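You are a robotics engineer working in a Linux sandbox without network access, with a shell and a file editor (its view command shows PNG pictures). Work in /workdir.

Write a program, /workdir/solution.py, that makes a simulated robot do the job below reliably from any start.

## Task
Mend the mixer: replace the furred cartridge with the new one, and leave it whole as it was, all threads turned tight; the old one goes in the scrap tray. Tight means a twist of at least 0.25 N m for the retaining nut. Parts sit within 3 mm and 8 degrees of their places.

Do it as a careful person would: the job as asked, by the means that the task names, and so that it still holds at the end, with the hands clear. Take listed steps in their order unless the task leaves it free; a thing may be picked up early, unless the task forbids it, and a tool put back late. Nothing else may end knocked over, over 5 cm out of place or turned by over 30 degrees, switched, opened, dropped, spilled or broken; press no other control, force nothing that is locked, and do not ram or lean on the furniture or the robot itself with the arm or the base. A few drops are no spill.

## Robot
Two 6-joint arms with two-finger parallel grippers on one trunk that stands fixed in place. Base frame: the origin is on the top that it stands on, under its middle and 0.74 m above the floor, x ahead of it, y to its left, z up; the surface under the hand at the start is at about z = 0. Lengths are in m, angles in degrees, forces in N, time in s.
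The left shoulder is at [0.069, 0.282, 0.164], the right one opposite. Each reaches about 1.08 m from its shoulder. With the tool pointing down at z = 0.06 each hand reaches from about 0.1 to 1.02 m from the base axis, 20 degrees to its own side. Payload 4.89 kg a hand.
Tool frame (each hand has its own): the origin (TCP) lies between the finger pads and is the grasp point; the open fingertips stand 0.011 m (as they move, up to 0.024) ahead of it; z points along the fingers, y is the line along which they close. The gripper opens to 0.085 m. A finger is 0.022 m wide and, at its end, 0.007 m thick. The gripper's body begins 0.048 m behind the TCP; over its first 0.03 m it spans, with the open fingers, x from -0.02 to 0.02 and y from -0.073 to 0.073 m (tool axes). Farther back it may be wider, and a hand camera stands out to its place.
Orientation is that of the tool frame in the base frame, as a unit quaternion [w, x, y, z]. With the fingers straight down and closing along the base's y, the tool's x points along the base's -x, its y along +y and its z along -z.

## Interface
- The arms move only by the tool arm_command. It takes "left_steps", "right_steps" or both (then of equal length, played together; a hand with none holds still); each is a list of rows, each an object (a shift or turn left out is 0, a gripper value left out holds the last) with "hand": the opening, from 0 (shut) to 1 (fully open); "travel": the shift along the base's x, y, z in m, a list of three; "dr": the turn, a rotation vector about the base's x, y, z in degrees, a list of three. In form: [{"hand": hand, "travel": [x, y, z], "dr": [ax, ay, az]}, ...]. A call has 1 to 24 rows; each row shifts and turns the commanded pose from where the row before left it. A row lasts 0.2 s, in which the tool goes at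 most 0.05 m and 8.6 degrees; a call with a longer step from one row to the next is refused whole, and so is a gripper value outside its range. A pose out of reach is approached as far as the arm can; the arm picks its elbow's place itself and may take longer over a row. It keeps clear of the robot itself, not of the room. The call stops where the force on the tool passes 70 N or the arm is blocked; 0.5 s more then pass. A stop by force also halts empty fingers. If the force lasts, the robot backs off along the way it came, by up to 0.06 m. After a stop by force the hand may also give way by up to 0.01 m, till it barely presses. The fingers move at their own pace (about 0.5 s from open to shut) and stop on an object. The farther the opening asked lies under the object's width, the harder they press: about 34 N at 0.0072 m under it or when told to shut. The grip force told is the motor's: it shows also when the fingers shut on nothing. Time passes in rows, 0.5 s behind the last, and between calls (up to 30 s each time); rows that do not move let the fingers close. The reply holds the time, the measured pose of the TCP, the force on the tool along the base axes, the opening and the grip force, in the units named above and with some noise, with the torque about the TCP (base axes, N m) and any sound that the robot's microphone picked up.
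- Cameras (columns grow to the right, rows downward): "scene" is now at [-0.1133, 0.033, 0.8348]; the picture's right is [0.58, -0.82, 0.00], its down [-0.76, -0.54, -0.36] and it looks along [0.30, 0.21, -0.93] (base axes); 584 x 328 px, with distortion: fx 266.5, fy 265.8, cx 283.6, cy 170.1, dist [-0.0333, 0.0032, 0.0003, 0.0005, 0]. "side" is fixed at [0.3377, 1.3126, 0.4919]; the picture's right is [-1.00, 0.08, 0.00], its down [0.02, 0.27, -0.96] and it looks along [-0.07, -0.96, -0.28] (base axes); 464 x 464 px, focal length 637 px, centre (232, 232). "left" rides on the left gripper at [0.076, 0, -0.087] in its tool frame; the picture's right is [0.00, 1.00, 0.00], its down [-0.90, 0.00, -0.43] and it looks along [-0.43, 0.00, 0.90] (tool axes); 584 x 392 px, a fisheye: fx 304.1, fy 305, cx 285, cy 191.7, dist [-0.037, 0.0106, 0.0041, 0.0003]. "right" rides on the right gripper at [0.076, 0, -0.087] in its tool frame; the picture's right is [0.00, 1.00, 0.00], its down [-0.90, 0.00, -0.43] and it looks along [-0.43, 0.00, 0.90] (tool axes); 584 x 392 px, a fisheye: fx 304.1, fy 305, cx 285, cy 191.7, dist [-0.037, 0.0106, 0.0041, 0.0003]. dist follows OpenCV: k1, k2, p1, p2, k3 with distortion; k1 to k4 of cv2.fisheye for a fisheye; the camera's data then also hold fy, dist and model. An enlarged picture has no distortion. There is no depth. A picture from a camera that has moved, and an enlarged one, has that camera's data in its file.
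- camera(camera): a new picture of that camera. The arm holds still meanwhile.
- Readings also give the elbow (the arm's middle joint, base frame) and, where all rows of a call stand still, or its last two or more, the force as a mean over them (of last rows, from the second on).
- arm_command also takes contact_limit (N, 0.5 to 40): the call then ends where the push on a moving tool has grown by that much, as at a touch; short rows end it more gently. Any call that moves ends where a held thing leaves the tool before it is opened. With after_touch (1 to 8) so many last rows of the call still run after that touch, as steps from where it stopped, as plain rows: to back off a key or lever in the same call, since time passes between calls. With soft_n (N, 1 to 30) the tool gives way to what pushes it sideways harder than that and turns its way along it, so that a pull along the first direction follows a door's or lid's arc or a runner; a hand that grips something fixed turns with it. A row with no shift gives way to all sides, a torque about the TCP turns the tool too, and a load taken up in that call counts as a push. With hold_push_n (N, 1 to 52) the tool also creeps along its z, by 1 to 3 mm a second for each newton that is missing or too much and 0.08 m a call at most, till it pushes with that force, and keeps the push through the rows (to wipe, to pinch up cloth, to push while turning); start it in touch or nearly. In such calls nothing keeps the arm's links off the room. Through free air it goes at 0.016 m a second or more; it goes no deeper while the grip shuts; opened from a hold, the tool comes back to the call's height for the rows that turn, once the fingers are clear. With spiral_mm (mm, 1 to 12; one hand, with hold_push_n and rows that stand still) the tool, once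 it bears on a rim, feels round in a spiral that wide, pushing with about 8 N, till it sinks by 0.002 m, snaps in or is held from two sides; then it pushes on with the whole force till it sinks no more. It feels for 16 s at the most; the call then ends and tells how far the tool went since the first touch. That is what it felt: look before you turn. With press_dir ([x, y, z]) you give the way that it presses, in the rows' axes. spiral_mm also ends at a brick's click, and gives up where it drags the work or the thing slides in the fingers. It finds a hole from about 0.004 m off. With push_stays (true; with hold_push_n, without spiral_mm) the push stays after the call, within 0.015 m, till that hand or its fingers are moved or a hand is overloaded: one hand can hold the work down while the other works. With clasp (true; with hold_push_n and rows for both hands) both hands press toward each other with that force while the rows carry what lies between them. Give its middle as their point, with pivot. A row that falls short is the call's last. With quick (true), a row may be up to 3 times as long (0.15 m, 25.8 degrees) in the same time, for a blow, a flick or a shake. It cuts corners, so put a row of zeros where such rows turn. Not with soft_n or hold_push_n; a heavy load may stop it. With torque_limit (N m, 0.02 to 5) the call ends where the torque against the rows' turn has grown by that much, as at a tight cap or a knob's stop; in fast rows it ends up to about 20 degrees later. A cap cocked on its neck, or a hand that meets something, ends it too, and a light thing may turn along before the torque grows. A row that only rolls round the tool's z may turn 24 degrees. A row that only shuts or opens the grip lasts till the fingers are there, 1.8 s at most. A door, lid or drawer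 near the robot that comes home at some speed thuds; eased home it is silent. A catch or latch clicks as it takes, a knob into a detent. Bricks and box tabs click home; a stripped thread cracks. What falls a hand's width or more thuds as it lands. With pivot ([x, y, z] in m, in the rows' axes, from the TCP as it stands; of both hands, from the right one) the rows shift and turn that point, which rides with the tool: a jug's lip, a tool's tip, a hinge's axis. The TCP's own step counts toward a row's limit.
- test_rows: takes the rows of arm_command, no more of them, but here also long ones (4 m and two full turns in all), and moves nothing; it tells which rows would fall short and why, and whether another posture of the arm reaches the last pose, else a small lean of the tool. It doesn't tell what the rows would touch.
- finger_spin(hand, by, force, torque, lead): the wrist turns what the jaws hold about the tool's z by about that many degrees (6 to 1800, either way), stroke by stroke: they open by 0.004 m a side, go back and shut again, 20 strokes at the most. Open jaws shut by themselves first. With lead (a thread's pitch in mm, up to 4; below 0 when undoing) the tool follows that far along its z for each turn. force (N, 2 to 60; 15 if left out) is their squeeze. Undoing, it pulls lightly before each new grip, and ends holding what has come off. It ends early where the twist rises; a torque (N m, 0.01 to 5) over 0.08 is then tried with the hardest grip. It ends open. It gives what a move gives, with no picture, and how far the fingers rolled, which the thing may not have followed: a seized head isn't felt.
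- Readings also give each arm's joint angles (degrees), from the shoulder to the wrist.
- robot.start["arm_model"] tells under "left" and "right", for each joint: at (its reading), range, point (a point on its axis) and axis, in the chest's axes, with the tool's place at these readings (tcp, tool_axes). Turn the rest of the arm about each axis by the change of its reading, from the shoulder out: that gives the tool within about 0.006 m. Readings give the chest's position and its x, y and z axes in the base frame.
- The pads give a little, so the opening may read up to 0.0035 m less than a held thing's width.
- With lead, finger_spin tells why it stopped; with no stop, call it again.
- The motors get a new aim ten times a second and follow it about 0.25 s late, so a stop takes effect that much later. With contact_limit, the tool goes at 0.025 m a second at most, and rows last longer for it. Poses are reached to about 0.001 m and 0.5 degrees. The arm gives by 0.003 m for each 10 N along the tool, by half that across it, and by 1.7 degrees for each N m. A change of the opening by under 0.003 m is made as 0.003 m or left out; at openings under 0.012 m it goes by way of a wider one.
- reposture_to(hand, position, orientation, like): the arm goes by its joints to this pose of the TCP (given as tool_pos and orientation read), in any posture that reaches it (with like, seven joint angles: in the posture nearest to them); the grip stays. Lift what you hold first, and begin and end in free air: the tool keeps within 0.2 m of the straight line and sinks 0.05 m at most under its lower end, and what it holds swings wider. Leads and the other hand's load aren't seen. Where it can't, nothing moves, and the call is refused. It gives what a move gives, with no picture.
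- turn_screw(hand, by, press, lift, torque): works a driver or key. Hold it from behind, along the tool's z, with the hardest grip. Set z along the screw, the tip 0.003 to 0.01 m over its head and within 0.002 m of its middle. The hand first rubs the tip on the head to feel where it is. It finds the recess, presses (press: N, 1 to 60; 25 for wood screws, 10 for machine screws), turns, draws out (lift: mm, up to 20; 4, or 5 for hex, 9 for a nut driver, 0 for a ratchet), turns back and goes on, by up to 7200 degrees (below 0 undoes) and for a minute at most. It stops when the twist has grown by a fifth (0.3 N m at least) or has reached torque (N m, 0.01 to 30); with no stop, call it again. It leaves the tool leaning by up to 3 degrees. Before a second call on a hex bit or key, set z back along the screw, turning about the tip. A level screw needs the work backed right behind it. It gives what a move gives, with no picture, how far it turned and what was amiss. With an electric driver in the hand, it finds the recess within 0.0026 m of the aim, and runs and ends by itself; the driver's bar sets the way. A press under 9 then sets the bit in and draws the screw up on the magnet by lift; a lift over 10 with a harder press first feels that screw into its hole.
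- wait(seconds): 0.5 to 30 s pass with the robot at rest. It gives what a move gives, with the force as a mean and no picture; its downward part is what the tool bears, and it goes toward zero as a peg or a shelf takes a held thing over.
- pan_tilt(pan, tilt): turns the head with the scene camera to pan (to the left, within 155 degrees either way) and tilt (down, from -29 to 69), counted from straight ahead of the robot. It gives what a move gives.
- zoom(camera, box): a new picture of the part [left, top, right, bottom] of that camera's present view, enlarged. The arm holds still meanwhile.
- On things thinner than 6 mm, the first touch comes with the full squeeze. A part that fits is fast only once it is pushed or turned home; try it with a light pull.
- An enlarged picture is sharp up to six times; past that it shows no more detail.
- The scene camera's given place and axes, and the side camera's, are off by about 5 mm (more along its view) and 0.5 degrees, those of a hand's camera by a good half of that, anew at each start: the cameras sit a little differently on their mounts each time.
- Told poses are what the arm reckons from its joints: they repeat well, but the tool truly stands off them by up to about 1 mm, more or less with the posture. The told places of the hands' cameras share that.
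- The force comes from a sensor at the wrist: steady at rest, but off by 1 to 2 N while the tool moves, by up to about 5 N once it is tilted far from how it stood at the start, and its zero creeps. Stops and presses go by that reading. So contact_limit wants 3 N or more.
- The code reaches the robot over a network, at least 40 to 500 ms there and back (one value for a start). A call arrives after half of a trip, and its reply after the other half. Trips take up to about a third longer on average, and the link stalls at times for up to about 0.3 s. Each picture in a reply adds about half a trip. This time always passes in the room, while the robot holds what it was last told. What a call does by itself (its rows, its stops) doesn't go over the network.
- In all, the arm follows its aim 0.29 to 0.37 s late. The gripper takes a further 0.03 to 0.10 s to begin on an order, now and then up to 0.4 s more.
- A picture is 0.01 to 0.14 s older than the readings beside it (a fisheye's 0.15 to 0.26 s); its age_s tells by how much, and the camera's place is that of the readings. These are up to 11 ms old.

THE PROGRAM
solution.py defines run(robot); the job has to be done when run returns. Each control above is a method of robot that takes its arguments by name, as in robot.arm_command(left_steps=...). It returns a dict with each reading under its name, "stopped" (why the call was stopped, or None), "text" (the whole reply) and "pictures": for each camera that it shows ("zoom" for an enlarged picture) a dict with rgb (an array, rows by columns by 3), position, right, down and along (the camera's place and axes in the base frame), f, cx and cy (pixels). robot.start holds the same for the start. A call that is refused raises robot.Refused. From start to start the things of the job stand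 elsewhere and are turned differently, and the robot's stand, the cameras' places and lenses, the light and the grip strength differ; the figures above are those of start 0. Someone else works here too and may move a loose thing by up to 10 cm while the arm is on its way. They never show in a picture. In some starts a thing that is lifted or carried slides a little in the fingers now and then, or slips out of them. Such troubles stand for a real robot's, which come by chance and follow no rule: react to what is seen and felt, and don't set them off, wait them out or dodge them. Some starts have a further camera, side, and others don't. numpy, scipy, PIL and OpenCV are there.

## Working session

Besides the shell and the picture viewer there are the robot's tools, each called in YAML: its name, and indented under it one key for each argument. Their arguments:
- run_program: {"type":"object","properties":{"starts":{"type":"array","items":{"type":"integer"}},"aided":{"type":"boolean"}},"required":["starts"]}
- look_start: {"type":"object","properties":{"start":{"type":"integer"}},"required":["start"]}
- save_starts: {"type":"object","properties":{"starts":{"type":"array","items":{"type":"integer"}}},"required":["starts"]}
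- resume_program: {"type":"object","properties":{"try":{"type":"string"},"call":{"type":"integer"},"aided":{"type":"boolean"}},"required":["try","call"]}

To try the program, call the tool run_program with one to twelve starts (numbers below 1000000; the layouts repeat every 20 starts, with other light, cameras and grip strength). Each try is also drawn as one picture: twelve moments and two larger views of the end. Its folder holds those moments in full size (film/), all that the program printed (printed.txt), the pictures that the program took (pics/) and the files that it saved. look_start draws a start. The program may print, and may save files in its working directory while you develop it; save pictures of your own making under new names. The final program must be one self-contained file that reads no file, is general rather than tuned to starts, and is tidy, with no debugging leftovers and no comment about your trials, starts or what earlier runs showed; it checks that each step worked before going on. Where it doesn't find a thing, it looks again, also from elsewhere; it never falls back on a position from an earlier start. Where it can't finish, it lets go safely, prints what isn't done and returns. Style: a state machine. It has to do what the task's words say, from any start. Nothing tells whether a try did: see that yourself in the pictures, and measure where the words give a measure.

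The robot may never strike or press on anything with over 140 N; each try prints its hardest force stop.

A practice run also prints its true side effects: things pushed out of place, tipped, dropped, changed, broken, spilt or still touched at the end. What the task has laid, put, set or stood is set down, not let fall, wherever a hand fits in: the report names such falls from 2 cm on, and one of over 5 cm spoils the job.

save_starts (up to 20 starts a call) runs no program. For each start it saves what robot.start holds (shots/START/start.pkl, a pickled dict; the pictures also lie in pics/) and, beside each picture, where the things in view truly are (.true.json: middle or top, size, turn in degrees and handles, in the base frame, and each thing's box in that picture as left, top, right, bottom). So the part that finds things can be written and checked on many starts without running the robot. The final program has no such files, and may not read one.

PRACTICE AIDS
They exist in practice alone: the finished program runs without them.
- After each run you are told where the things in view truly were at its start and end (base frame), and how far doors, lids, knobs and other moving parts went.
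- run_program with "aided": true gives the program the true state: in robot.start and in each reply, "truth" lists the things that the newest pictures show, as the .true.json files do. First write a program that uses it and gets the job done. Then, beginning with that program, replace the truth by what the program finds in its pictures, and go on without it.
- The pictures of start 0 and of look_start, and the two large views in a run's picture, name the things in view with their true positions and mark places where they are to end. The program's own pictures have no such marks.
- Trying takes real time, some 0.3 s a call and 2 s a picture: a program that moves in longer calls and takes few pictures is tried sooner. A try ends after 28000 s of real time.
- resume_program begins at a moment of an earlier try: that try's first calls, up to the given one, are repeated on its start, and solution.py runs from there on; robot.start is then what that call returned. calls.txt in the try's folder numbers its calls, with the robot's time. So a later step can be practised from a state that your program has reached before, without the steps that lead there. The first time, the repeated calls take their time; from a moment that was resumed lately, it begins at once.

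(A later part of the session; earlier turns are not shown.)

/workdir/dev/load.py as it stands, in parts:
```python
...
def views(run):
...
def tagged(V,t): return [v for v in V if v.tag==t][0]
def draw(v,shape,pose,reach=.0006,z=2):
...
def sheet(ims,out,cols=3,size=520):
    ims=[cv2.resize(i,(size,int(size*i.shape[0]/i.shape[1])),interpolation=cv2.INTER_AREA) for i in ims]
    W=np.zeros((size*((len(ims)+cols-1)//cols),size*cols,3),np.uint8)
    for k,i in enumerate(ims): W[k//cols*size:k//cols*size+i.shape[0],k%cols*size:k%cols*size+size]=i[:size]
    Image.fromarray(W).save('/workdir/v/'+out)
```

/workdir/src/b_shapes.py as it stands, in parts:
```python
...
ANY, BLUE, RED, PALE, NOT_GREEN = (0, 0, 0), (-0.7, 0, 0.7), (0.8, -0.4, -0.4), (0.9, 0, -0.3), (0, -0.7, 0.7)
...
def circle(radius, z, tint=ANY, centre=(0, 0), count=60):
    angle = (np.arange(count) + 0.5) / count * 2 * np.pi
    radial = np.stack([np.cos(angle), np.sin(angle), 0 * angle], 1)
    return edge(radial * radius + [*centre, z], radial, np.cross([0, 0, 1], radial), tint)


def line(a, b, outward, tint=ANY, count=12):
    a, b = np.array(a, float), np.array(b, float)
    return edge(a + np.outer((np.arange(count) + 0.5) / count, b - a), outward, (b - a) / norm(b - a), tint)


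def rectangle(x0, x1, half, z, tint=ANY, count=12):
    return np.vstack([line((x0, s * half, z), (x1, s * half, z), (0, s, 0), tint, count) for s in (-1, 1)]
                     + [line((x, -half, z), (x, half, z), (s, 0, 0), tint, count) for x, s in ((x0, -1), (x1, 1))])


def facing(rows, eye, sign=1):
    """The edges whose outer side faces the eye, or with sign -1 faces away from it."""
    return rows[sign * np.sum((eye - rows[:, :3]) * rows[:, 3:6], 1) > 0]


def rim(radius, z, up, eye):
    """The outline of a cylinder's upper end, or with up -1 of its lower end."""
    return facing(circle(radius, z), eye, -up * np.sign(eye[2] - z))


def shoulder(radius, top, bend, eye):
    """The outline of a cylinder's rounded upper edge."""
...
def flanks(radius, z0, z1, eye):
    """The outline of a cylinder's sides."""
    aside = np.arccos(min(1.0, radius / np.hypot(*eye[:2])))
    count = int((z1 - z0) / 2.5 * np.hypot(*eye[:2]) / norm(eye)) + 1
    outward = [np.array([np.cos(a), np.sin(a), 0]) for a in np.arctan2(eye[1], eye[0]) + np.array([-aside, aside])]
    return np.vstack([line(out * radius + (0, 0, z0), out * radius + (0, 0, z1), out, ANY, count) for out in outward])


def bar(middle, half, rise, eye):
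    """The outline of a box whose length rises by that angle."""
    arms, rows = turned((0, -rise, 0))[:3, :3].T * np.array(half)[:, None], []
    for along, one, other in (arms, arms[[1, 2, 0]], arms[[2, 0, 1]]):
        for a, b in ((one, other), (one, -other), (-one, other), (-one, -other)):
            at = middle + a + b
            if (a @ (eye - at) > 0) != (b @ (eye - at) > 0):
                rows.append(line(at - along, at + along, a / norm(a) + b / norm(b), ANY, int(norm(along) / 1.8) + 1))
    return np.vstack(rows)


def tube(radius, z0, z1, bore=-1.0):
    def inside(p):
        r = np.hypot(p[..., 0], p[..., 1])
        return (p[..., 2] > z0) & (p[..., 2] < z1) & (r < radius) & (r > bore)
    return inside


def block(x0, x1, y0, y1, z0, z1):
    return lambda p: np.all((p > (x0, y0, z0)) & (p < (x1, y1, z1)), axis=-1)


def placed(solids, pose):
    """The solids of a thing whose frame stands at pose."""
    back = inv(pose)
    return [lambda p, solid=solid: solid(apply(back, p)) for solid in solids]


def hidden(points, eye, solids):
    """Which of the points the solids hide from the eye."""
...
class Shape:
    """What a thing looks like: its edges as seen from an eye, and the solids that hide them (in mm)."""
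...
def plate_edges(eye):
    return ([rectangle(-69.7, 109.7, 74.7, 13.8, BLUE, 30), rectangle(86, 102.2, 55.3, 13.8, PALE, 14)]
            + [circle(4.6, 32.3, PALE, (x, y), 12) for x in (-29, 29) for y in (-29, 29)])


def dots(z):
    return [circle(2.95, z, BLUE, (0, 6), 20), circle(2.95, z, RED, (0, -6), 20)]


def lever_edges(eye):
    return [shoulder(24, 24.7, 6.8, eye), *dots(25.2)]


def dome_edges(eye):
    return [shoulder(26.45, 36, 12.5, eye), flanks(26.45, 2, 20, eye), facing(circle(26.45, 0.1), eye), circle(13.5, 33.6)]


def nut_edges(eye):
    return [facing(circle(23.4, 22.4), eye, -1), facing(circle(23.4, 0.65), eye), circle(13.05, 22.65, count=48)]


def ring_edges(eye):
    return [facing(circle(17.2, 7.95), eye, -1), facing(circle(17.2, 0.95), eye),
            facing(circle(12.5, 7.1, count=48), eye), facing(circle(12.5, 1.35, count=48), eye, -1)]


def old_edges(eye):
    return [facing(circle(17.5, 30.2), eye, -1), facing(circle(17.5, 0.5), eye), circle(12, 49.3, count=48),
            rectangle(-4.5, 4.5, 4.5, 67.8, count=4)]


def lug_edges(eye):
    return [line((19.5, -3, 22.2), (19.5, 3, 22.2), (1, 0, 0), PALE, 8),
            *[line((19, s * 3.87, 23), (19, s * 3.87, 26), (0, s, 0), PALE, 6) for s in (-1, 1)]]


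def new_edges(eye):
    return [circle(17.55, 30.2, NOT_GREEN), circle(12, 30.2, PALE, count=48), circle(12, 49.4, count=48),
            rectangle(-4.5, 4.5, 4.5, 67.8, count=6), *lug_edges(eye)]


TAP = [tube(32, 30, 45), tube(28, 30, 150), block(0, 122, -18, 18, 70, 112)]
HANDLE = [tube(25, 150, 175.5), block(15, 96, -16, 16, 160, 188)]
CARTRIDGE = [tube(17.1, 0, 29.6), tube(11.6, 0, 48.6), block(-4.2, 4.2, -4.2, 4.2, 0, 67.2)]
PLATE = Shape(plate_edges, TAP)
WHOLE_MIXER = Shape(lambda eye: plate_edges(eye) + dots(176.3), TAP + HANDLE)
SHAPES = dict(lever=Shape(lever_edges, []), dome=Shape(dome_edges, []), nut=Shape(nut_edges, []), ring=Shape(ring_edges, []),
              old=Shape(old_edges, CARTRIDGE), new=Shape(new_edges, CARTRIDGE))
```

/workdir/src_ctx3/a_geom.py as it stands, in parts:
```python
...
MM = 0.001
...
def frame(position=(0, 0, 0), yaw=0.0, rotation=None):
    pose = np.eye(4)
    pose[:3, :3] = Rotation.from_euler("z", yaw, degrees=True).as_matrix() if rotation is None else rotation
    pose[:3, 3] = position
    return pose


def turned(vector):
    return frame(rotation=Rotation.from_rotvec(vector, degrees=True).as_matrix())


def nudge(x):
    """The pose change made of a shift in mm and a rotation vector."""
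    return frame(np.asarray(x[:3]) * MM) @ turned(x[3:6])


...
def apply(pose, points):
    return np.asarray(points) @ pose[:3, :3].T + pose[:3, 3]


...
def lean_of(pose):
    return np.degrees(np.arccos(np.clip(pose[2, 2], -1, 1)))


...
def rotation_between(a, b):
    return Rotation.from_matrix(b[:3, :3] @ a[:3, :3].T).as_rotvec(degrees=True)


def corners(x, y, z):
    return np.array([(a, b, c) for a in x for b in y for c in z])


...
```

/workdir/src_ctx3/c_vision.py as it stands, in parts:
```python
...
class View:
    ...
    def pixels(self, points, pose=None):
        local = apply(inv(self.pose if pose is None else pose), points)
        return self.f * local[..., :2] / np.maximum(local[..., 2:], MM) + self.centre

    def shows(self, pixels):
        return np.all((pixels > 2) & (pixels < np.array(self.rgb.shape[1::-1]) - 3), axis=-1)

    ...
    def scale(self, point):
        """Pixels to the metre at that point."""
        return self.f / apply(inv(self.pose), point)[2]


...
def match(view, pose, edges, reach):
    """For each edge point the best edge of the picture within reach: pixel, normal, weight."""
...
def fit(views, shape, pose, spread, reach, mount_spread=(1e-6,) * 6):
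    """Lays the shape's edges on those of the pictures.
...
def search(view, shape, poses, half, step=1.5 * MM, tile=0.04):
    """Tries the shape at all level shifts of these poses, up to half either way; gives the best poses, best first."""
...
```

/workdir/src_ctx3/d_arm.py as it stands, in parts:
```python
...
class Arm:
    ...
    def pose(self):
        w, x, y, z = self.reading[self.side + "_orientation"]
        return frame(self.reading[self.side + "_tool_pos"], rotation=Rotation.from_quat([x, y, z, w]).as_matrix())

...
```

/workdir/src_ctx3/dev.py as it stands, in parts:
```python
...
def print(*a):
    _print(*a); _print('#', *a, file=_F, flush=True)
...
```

View /workdir/v/a.png

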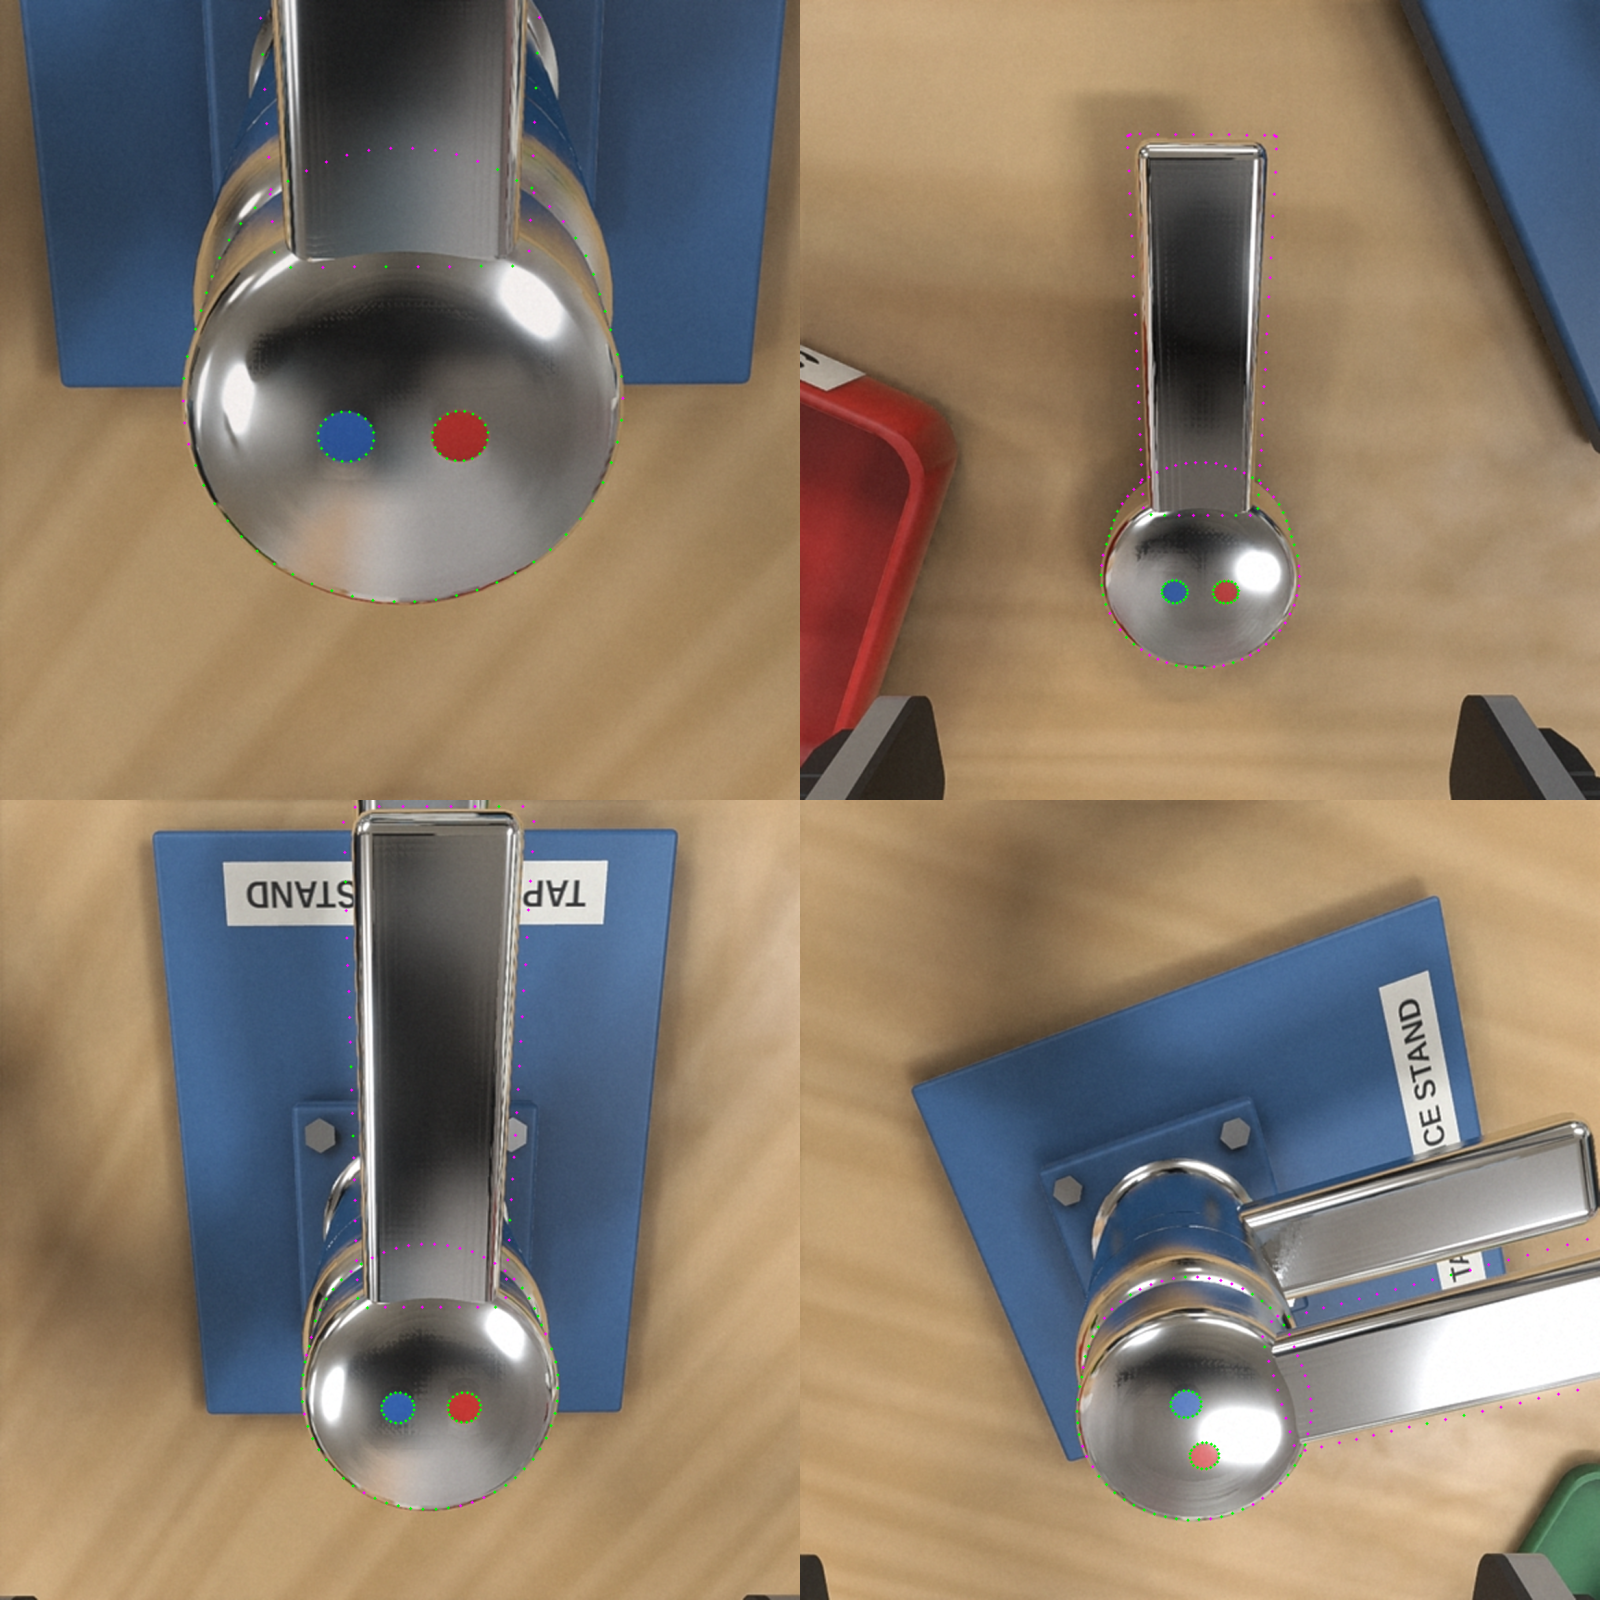

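```bash
cd /workdir; python3 - <<'E'
s=open('src/b_shapes.py').read()
old=s[s.index('def bar('):s.index('def tube(')]
new='''def bar(pose, half, eye):
    """The outline of a box."""
    arms, rows = pose[:3, :3].T * np.array(half)[:, None], []
    for along, one, other in (arms, arms[[1, 2, 0]], arms[[2, 0, 1]]):
        for a, b in ((one, other), (one, -other), (-one, other), (-one, -other)):
            at = pose[:3, 3] + a + b
            if (a @ (eye - at) > 0) != (b @ (eye - at) > 0):
                rows.append(line(at - along, at + along, a / norm(a) + b / norm(b), ANY, int(norm(along) / 1.8) + 1))
    return np.vstack(rows)


'''
s=s.replace(old,new)
old=s[s.index('def lever_edges('):]
new='''def lever_edges(eye):
    return [shoulder(24, 24.7, 6.8, eye), rim(24, 0.8, -1, eye), flanks(24, 1, 17, eye), bar(HANDLE, (37, 11, 3.5), eye),
            *dots(25.2), rectangle(-4.7, 4.7, 4.7, 0, count=4)]


def dome_edges(eye):
    mouth = [circle(26.45, 0.1), circle(24.5, 0.1)] if eye[2] < 0 else [facing(circle(26.45, 0.1), eye)]
    return [shoulder(26.45, 36, 12.5, eye), flanks(26.45, 2, 20, eye), circle(13.5, 33.6), *mouth]


def nut_edges(eye):
    mouth = [circle(21, 0)] if eye[2] < 0 else []
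    return [rim(23.4, 22.4, 1, eye), rim(23.4, 0.65, -1, eye), flanks(23.4, 2, 21, eye), circle(13.05, 22.65, count=48), *mouth]


def ring_edges(eye):
    return [rim(17.2, 7.95, 1, eye), rim(17.2, 0.95, -1, eye), rim(12.5, 7.1, -1, eye), rim(12.5, 1.35, 1, eye)]


def cartridge_edges(eye):
    return [rim(17.5, 0.5, -1, eye), flanks(17.5, 2, 29, eye), flanks(12, 31, 48, eye), circle(12, 49.4, count=48),
            rectangle(-4.5, 4.5, 4.5, 67.8, count=4)]


def old_edges(eye):
    return [rim(17.5, 30.2, 1, eye), *cartridge_edges(eye)]


def new_edges(eye):
    return [circle(17.55, 30.2, NOT_GREEN), circle(12, 30.2, PALE, count=48), *cartridge_edges(eye)]


def lugged_edges(eye):
    return [circle(17.55, 30.2, NOT_GREEN), circle(12, 30.2, PALE, count=48), circle(12, 49.4, count=48),
            rectangle(-4.5, 4.5, 4.5, 67.8, count=6), line((19.5, -3, 22.2), (19.5, 3, 22.2), (1, 0, 0), PALE, 8),
            *[line((19, s * 3.87, 23), (19, s * 3.87, 26), (0, s, 0), PALE, 6) for s in (-1, 1)]]


HANDLE = frame((54.5, 0, 23)) @ turned((0, -8, 0))
TAP = [tube(32, 30, 45), tube(28, 30, 150), block(0, 122, -18, 18, 70, 112)]
TOP = [tube(25, 150, 175.5), block(15, 96, -16, 16, 160, 188)]
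CARTRIDGE = [tube(17.1, 1, 29.6), tube(11.6, 1, 48.6), block(-4.2, 4.2, -4.2, 4.2, 1, 67.2)]
PLATE = Shape(plate_edges, TAP)
WHOLE_MIXER = Shape(lambda eye: plate_edges(eye) + dots(176.3), TAP + TOP)
SHAPES = dict(lever=Shape(lever_edges, [tube(23.3, 1, 20), *placed([block(-36, 36, -10, 10, -2.5, 2.5)], HANDLE)]),
              dome=Shape(dome_edges, [tube(25.8, 1, 25, 22)]), nut=Shape(nut_edges, [tube(22.8, 1, 21.5, 20)]), ring=Shape(ring_edges, []),
              old=Shape(old_edges, CARTRIDGE), new=Shape(new_edges, CARTRIDGE), lugged=Shape(lugged_edges, CARTRIDGE))
'''
s=s.replace(old,new)
open('src/b_shapes.py','w').write(s)
E
cat > dev/rest.py <<'E'
from load import *
H=dict(lever=.025,dome=.033,nut=.022,ring=.008,old=.068,new=.068)
KEY={'lever':'tap lever','dome':'dome cover','nut':'retaining nut','ring':'thrust ring','old':'furred cartridge','new':'new cartridge'}
def hull(name):
    a=np.radians(np.arange(0,360,15));c=lambda r,z:np.c_[r*np.cos(a),r*np.sin(a),0*a+z]
    return MM*np.vstack(dict(lever=[c(24,0),c(24,18),c(14,25),corners((92,),(-11,11),(25,32))],dome=[c(26,0),c(26,24),c(16,33)],nut=[c(23.4,0),c(23.4,22)],ring=[c(17,0),c(17,8)],old=[c(17.5,0),c(17.5,30),c(5,68)],new=[c(17.5,0),c(17.5,30),c(5,68)])[name])
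def attitudes(name):
    if name=='lever': return [frame(yaw=y)@turned((r,0,0))@turned((0,4*(abs(r)>100),0)) for r in (0,30,-30,90,-90,150,-150,180) for y in range(0,360,6)]
    leans=dict(dome=(0,25,45,155,180),nut=(0,25,45,155,180),ring=(0,25,45),old=(0,25,65,90),new=(0,25,65,90))[name]
    return [frame(yaw=y)@turned((0,l,0)) for l in leans for y in range(0,360,360 if l%180==0 else 30 if abs(l-90)>50 else 15)]
def resting(name,xy,floor):
    out=[];P=hull(name);mid=(P.max(0)+P.min(0))/2
    for a in attitudes(name):
        m=apply(a,mid);out.append(frame((xy[0]-m[0],xy[1]-m[1],floor-apply(a,P)[:,2].min()))@a)
    return out
def locate(v,name,xy,floors,half,top=8):
    sh=SHAPES[name];t0=time.time()
    found=search(v,sh,[p for f in floors for p in resting(name,xy,f)],half,2*MM,tile=.06);t1=time.time()
    F=[fit([v],sh,f[1],(4,4,4,8,8,8 if name=='lever' else .01),.003)[:2]+(f[0],k) for k,f in enumerate(found[:top])]
    F.sort(key=lambda f:-f[1]);return F,t1-t0,time.time()-t1
if __name__=='__main__':
    ims=[];rng=np.random.default_rng(0);R=[]
    for s in sys.argv[2:]:
        for v in views(s):
            if v.tag.startswith('drop') and v.tag.endswith(sys.argv[1]):
                name=v.tag.split()[1];t=v.truth.get(KEY[name])
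                if not t: continue
                c=np.array(t['centre']);xy=c[:2]+rng.uniform(-.02,.02,2)
                F,a,b=locate(v,name,xy,(0.,.0138) if c[2]<.1 else (.12,.135),.04)
                p=F[0][0];P=apply(p,hull(name));m=apply(p,(hull(name).max(0)+hull(name).min(0))/2)
                print(s,name,'q',round(F[0][1],2),'score',round(F[0][2],2),'rank',F[0][3],'lean',round(lean_of(p)),t['tilt'],'err',((m-c)*1000).round(),'low',round(P[:,2].min()*1000),[(round(f[1],2),round(lean_of(f[0]))) for f in F[1:4]],round(a,1),round(b,1))
                ims.append(draw(v,SHAPES[name],p));R.append((s,v.tag,name,p))
    sheet(ims,'a.png',5,380);pickle.dump(R,open('/tmp/rest.pkl','wb'))
E
cd dev; python3 rest.py 0.05 027_start{3,7,8,9,10,11}
```

```text
027_start3 lever q 0.83 score 0.73 rank 2 lean 175 176 err [ 1.  1. -3.] low -4 [(0.75, 175), (0.74, 154), (0.73, 175)] 13.5 0.3
027_start3 dome q 0.84 score 0.67 rank 1 lean 180 180 err [0. 1. 2.] low 1 [(0.78, 180), (0.51, 26), (0.44, 42)] 1.4 0.3
027_start3 nut q 0.85 score 0.94 rank 0 lean 9 0 err [ 3.  1. -5.] low -9 [(0.85, 13), (0.83, 21), (0.82, 9)] 1.1 0.2
027_start3 ring q 0.89 score 0.97 rank 5 lean 20 180 err [1. 1. 3.] low 11 [(0.88, 18), (0.88, 20), (0.84, 18)] 0.8 0.2
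027_start3 old q 0.56 score 0.47 rank 5 lean 24 66 err [14. 45. 22.] low 130 [(0.54, 22), (0.5, 25), (0.46, 1)] 1.4 0.2
027_start7 lever q 0.89 score 0.76 rank 0 lean 1 0 err [ 2.  1. -3.] low -4 [(0.78, 0), (0.78, 1), (0.64, 1)] 13.7 0.3
027_start7 dome q 0.83 score 0.82 rank 0 lean 179 180 err [-0.  1.  2.] low 1 [(0.79, 179), (0.45, 24), (0.43, 155)] 1.3 0.3
027_start7 nut q 0.85 score 0.85 rank 0 lean 158 156 err [1. 1. 1.] low 2 [(0.82, 157), (0.61, 160), (0.58, 25)] 1.1 0.2
027_start7 ring q 0.72 score 0.72 rank 6 lean 29 0 err [1. 1. 0.] low 122 [(0.68, 32), (0.62, 35), (0.59, 38)] 0.7 0.2
027_start8 lever q 0.88 score 0.56 rank 7 lean 0 0 err [ 2.  1. -4.] low -4 [(0.85, 1), (0.82, 1), (0.6, 2)] 13.9 0.3
027_start8 dome q 0.92 score 0.77 rank 1 lean 0 0 err [ 0.  1. -0.] low 13 [(0.75, 11), (0.7, 12), (0.7, 25)] 1.3 0.2
027_start8 nut q 0.81 score 0.69 rank 5 lean 19 18 err [ 1. -0. -1.] low 121 [(0.78, 18), (0.77, 18), (0.45, 20)] 1.1 0.2
027_start9 lever q 0.72 score 0.56 rank 0 lean 33 34 err [ 2. -0. -7.] low -8 [(0.58, 32), (0.44, 173), (0.43, 146)] 13.6 0.3
027_start9 dome q 0.84 score 0.79 rank 0 lean 0 0 err [ 1. -0. -1.] low -1 [(0.53, 20), (0.43, 19), (0.4, 19)] 1.3 0.2
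027_start10 lever q 0.84 score 0.59 rank 1 lean 30 32 err [ 2.  0. -5.] low -5 [(0.65, 29), (0.58, 31), (0.39, 5)] 13.8 0.3
027_start10 dome q 0.56 score 0.82 rank 0 lean 178 180 err [ 2. -0. -4.] low 9 [(0.56, 35), (0.5, 158), (0.49, 179)] 1.3 0.3
027_start10 nut q 0.97 score 0.67 rank 2 lean 45 45 err [-1.  0.  1.] low 128 [(0.93, 45), (0.92, 45), (0.4, 47)] 1.1 0.2
027_start11 lever q 0.75 score 0.66 rank 1 lean 176 176 err [ 3. -2. -3.] low -3 [(0.69, 176), (0.65, 165), (0.58, 11)] 13.2 0.3
027_start11 dome q 0.91 score 0.66 rank 0 lean 0 0 err [ 2. -1. -0.] low 116 [(0.51, 16), (0.5, 15), (0.49, 153)] 1.2 0.2<string>:43: RuntimeWarning: invalid value encountered in arccos
```

View /workdir/v/a.png

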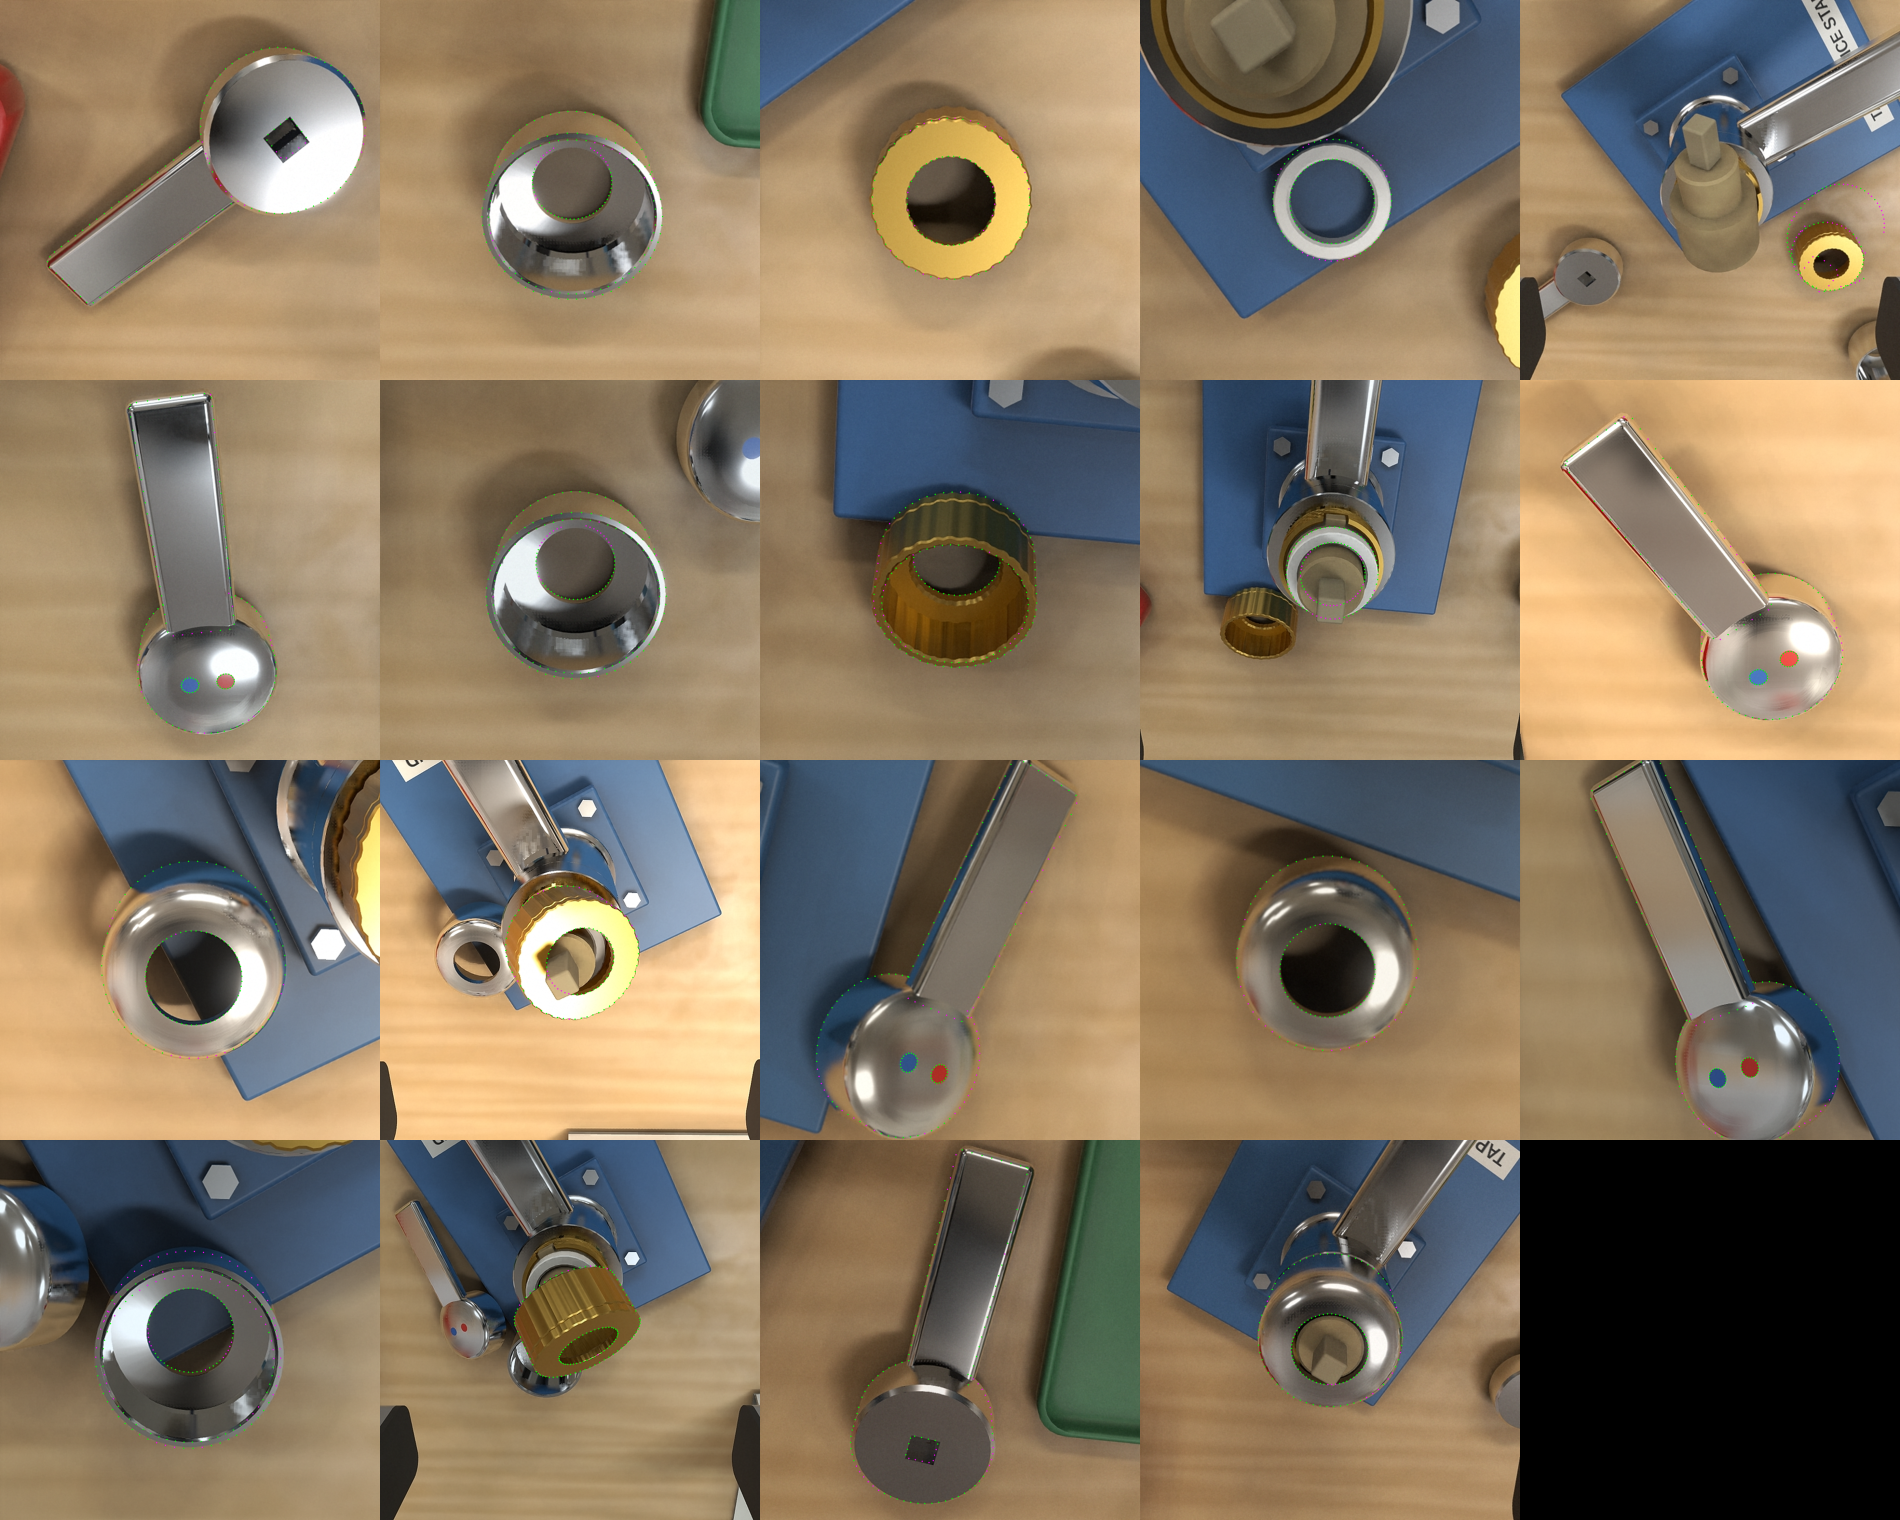

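```bash
cd /workdir/dev; cat > geo5.py <<'E'
from rest import *
RUNS=['026_start1','026_start3','026_start4','026_start6','026_start7']
VV=[views(r) for r in RUNS]
def M_lever(g):
    Hn=frame((g['xm'],0,g['zm']))@turned((0,-g['rise'],0))
    return Shape(lambda e:[shoulder(g['r'],g['z'],g['b'],e),rim(g['r0'],g['z0'],-1,e),flanks(g['r0'],1,17,e),bar(Hn,(g['l'],g['w'],g['t']),e),circle(g['dr'],g['dz'],BLUE,(0,g['dy']),20),circle(g['dr'],g['dz'],RED,(0,-g['dy']),20),rectangle(-g['s'],g['s'],g['s'],0,count=4)],[tube(23.3, 1.2, 20), *placed([block(-35, 35, -10, 10, -2.3, 2.3)], Hn)])
def M_dome(g): return Shape(lambda e:[shoulder(26.45,g['z'],g['b'],e),flanks(26.45,2,20,e),circle(g['ri'],g['zi']),circle(g['r0'],g['z0']),circle(g['r1'],g['z0'])],[tube(25.8, 1, 25, 22)])
def M_nut(g): return Shape(lambda e:[rim(23.4,22.4,1,e),rim(23.4,.65,-1,e),flanks(23.4,2,21,e),circle(g['ri'],g['zi'],count=48),circle(g['r1'],0)],[tube(22.8, 1, 21.5, 20)])
P=dict(lever=(M_lever,dict(r=24,z=24.7,b=6.8,r0=24,z0=.8,xm=54.5,zm=23,rise=8,l=37,w=11,t=3.5,dr=2.95,dz=25.2,dy=6,s=4.7)),dome=(M_dome,dict(z=36,b=12.5,ri=13.5,zi=32,r0=26.3,z0=.1,r1=24.5)),nut=(M_nut,dict(ri=13,zi=21,r1=21)))
MID=dict(lever=(.034,0,.0162),dome=(0,0,.0163),nut=(0,0,.011))
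R=pickle.load(open('/tmp/rest.pkl','rb'));DV={s:views(s) for s in {r[0] for r in R}}
ims=[]
for name in sys.argv[1].split(','):
    M,G=P[name];keys=list(G);items=[]
    for V in VV*(name=='lever'):
        for i,v in enumerate(V):
            t=v.tag.split()
            if len(t)<2 or t[1]!=name: continue
            if t[0]=='seated' and abs((v.meta['pose']-v.meta['seat'])[2,3])<.001: items.append((v,v.meta['seat'],(.3,.3,.3,.1,.1,.5)))
            if t[0]=='loose': items.append((v,v.meta['pose'],(1,1,.2,.1,.1,1)))
            if t[0]=='held' and not any(u.tag==v.tag for u in V[max(0,i-3):i]): items.append((v,v.meta['guess'],(.5,.5,.4,.2,.3,1)))
    for s,tag,nm,p in R:
        if nm==name and (name=='lever' or lean_of(p)>90):
            v=tagged(DV[s],tag);c=np.array(v.truth[KEY[name]]['centre']);m=apply(p,MID[name]);ray=m-v.pose[:3,3]
            items.append((v,frame(ray*(c[2]-m[2])/ray[2])@p,(.8,.8,.6,1,1,1)))
    n=len(items);k=len(keys)
    x=np.r_[[G[q] for q in keys],np.zeros(6*n)].astype(float);x0=x.copy();sig=np.r_[[1.5]*k,np.concatenate([i[2] for i in items])]
    for reach in (.002,.0015,.001,.0008,.0006,.0006):
        sh=M(dict(zip(keys,x)));H=np.diag(sig**-2);b=(x-x0)/sig**2;qs=[]
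        for j,(v,base,_) in enumerate(items):
            sl=np.r_[np.arange(k),k+6*j+np.arange(6)];y=x[sl];pose=base@nudge(y[k:])
            eye=apply(inv(pose),v.pose[:3,3]);E=np.vstack(sh.edges(eye/MM))*np.repeat([MM,1,1,1],3)
            vis=~(hidden(E[:,:3],eye,sh.solids)|hidden(apply(pose,E[:,:3]),v.pose[:3,3],v.blinds))&v.shows(v.pixels(apply(pose,E[:,:3])))
            q,nn,w=match(v,pose,E,reach)
            def res(y):
                F=np.vstack(M(dict(zip(keys,y))).edges(eye/MM))[:,:3]*MM
                if len(F)!=len(E): return None
                return np.sum((v.pixels(apply(base@nudge(y[k:]),F))-q)*nn,1)/v.scale(pose[:3,3])/MM
            r=res(y);J=np.stack([(lambda a:(a-r)/1e-4 if a is not None else 0*r)(res(y+1e-4*u)) for u in np.eye(len(y))],1)
            W=w*vis/(1+(r/(350*reach))**2)**2*20/vis.sum()/.1**2
            H[np.ix_(sl,sl)]+=J.T@(W[:,None]*J);b[sl]+=J.T@(W*r);qs.append(np.sum((w>0)&vis&(abs(r)<.35))/vis.sum())
        x=x-np.linalg.solve(H,b)
    print(name,{q:round(v,2) for q,v in zip(keys,x.tolist())},np.round(qs,2))
    sh=M(dict(zip(keys,x)))
    for kind in ('seated','loose','held','drop'):
        D=[]
        for j,(v,base,_) in enumerate(items):
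            if v.tag.startswith(kind):
                sp={'seated':(.3,.3,3,.5,.5,3),'loose':(2,2,.01,.01,.01,6),'held':(2,2,2,2,2,3),'drop':(4,4,4,8,8,8)}[kind]
                p,q,_=fit([v],sh,base,sp,.002);d=inv(base)@p;D.append(np.r_[d[:3,3]*1000,rotation_between(np.eye(4),d),q])
        if D: print('  ',kind,len(D),np.mean(D,0).round(2),np.std(D,0).round(2),'minq',np.min(D,0)[-1].round(2))
E
python3 geo5.py lever,dome,nut 2>&1 | grep -v Warn
```

```text
lever {'r': 23.93, 'z': 24.22, 'b': 6.22, 'r0': 23.93, 'z0': 2.06, 'xm': 54.46, 'zm': 23.35, 'rise': 8.06, 'l': 36.28, 'w': 10.92, 't': 3.11, 'dr': 2.94, 'dz': 25.09, 'dy': 5.99, 's': 4.89} [0.94 0.88 0.79 0.91 0.87 0.87 0.76 0.88 0.87 0.93 0.9  0.81 0.91 0.93 0.89 0.89 0.7  0.87 0.87 0.89 0.84 0.73 0.94 0.91 0.85 0.9  0.75 0.83 0.82]
   seated 8 [ 0.02 -0.04  0.31 -0.1   0.12  0.27  0.92] [0.05 0.09 0.21 0.13 0.12 0.28 0.04] minq 0.87
   loose 5 [-0.06 -0.01 -0.   -0.   -0.   -0.    0.77] [0.02 0.01 0.   0.   0.   0.11 0.05] minq 0.69
   held 10 [ 0.14  0.07 -0.03  0.01  0.14  0.14  0.91] [0.13 0.43 0.28 0.17 0.25 0.76 0.03] minq 0.86
   drop 6 [ 0.22 -0.17 -0.69 -0.05 -0.03 -0.1   0.85] [0.36 0.3  0.92 1.03 1.11 0.37 0.04] minq 0.79
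dome {'z': 36.53, 'b': 11.92, 'ri': 13.47, 'zi': 29.59, 'r0': 26.25, 'z0': -0.72, 'r1': 24.64} [0.89 0.89 0.76]
   drop 3 [ 0.89  0.28 -0.68  0.58 -0.86  0.    0.89] [0.46 0.16 0.24 0.25 0.52 0.   0.02] minq 0.86
nut {'ri': 12.98, 'zi': 22.66, 'r1': 20.99} [0.79]
   drop 1 [-0.72 -0.04 -0.95 -0.04  0.2  -0.    0.86] [0. 0. 0. 0. 0. 0. 0.] minq 0.86
```

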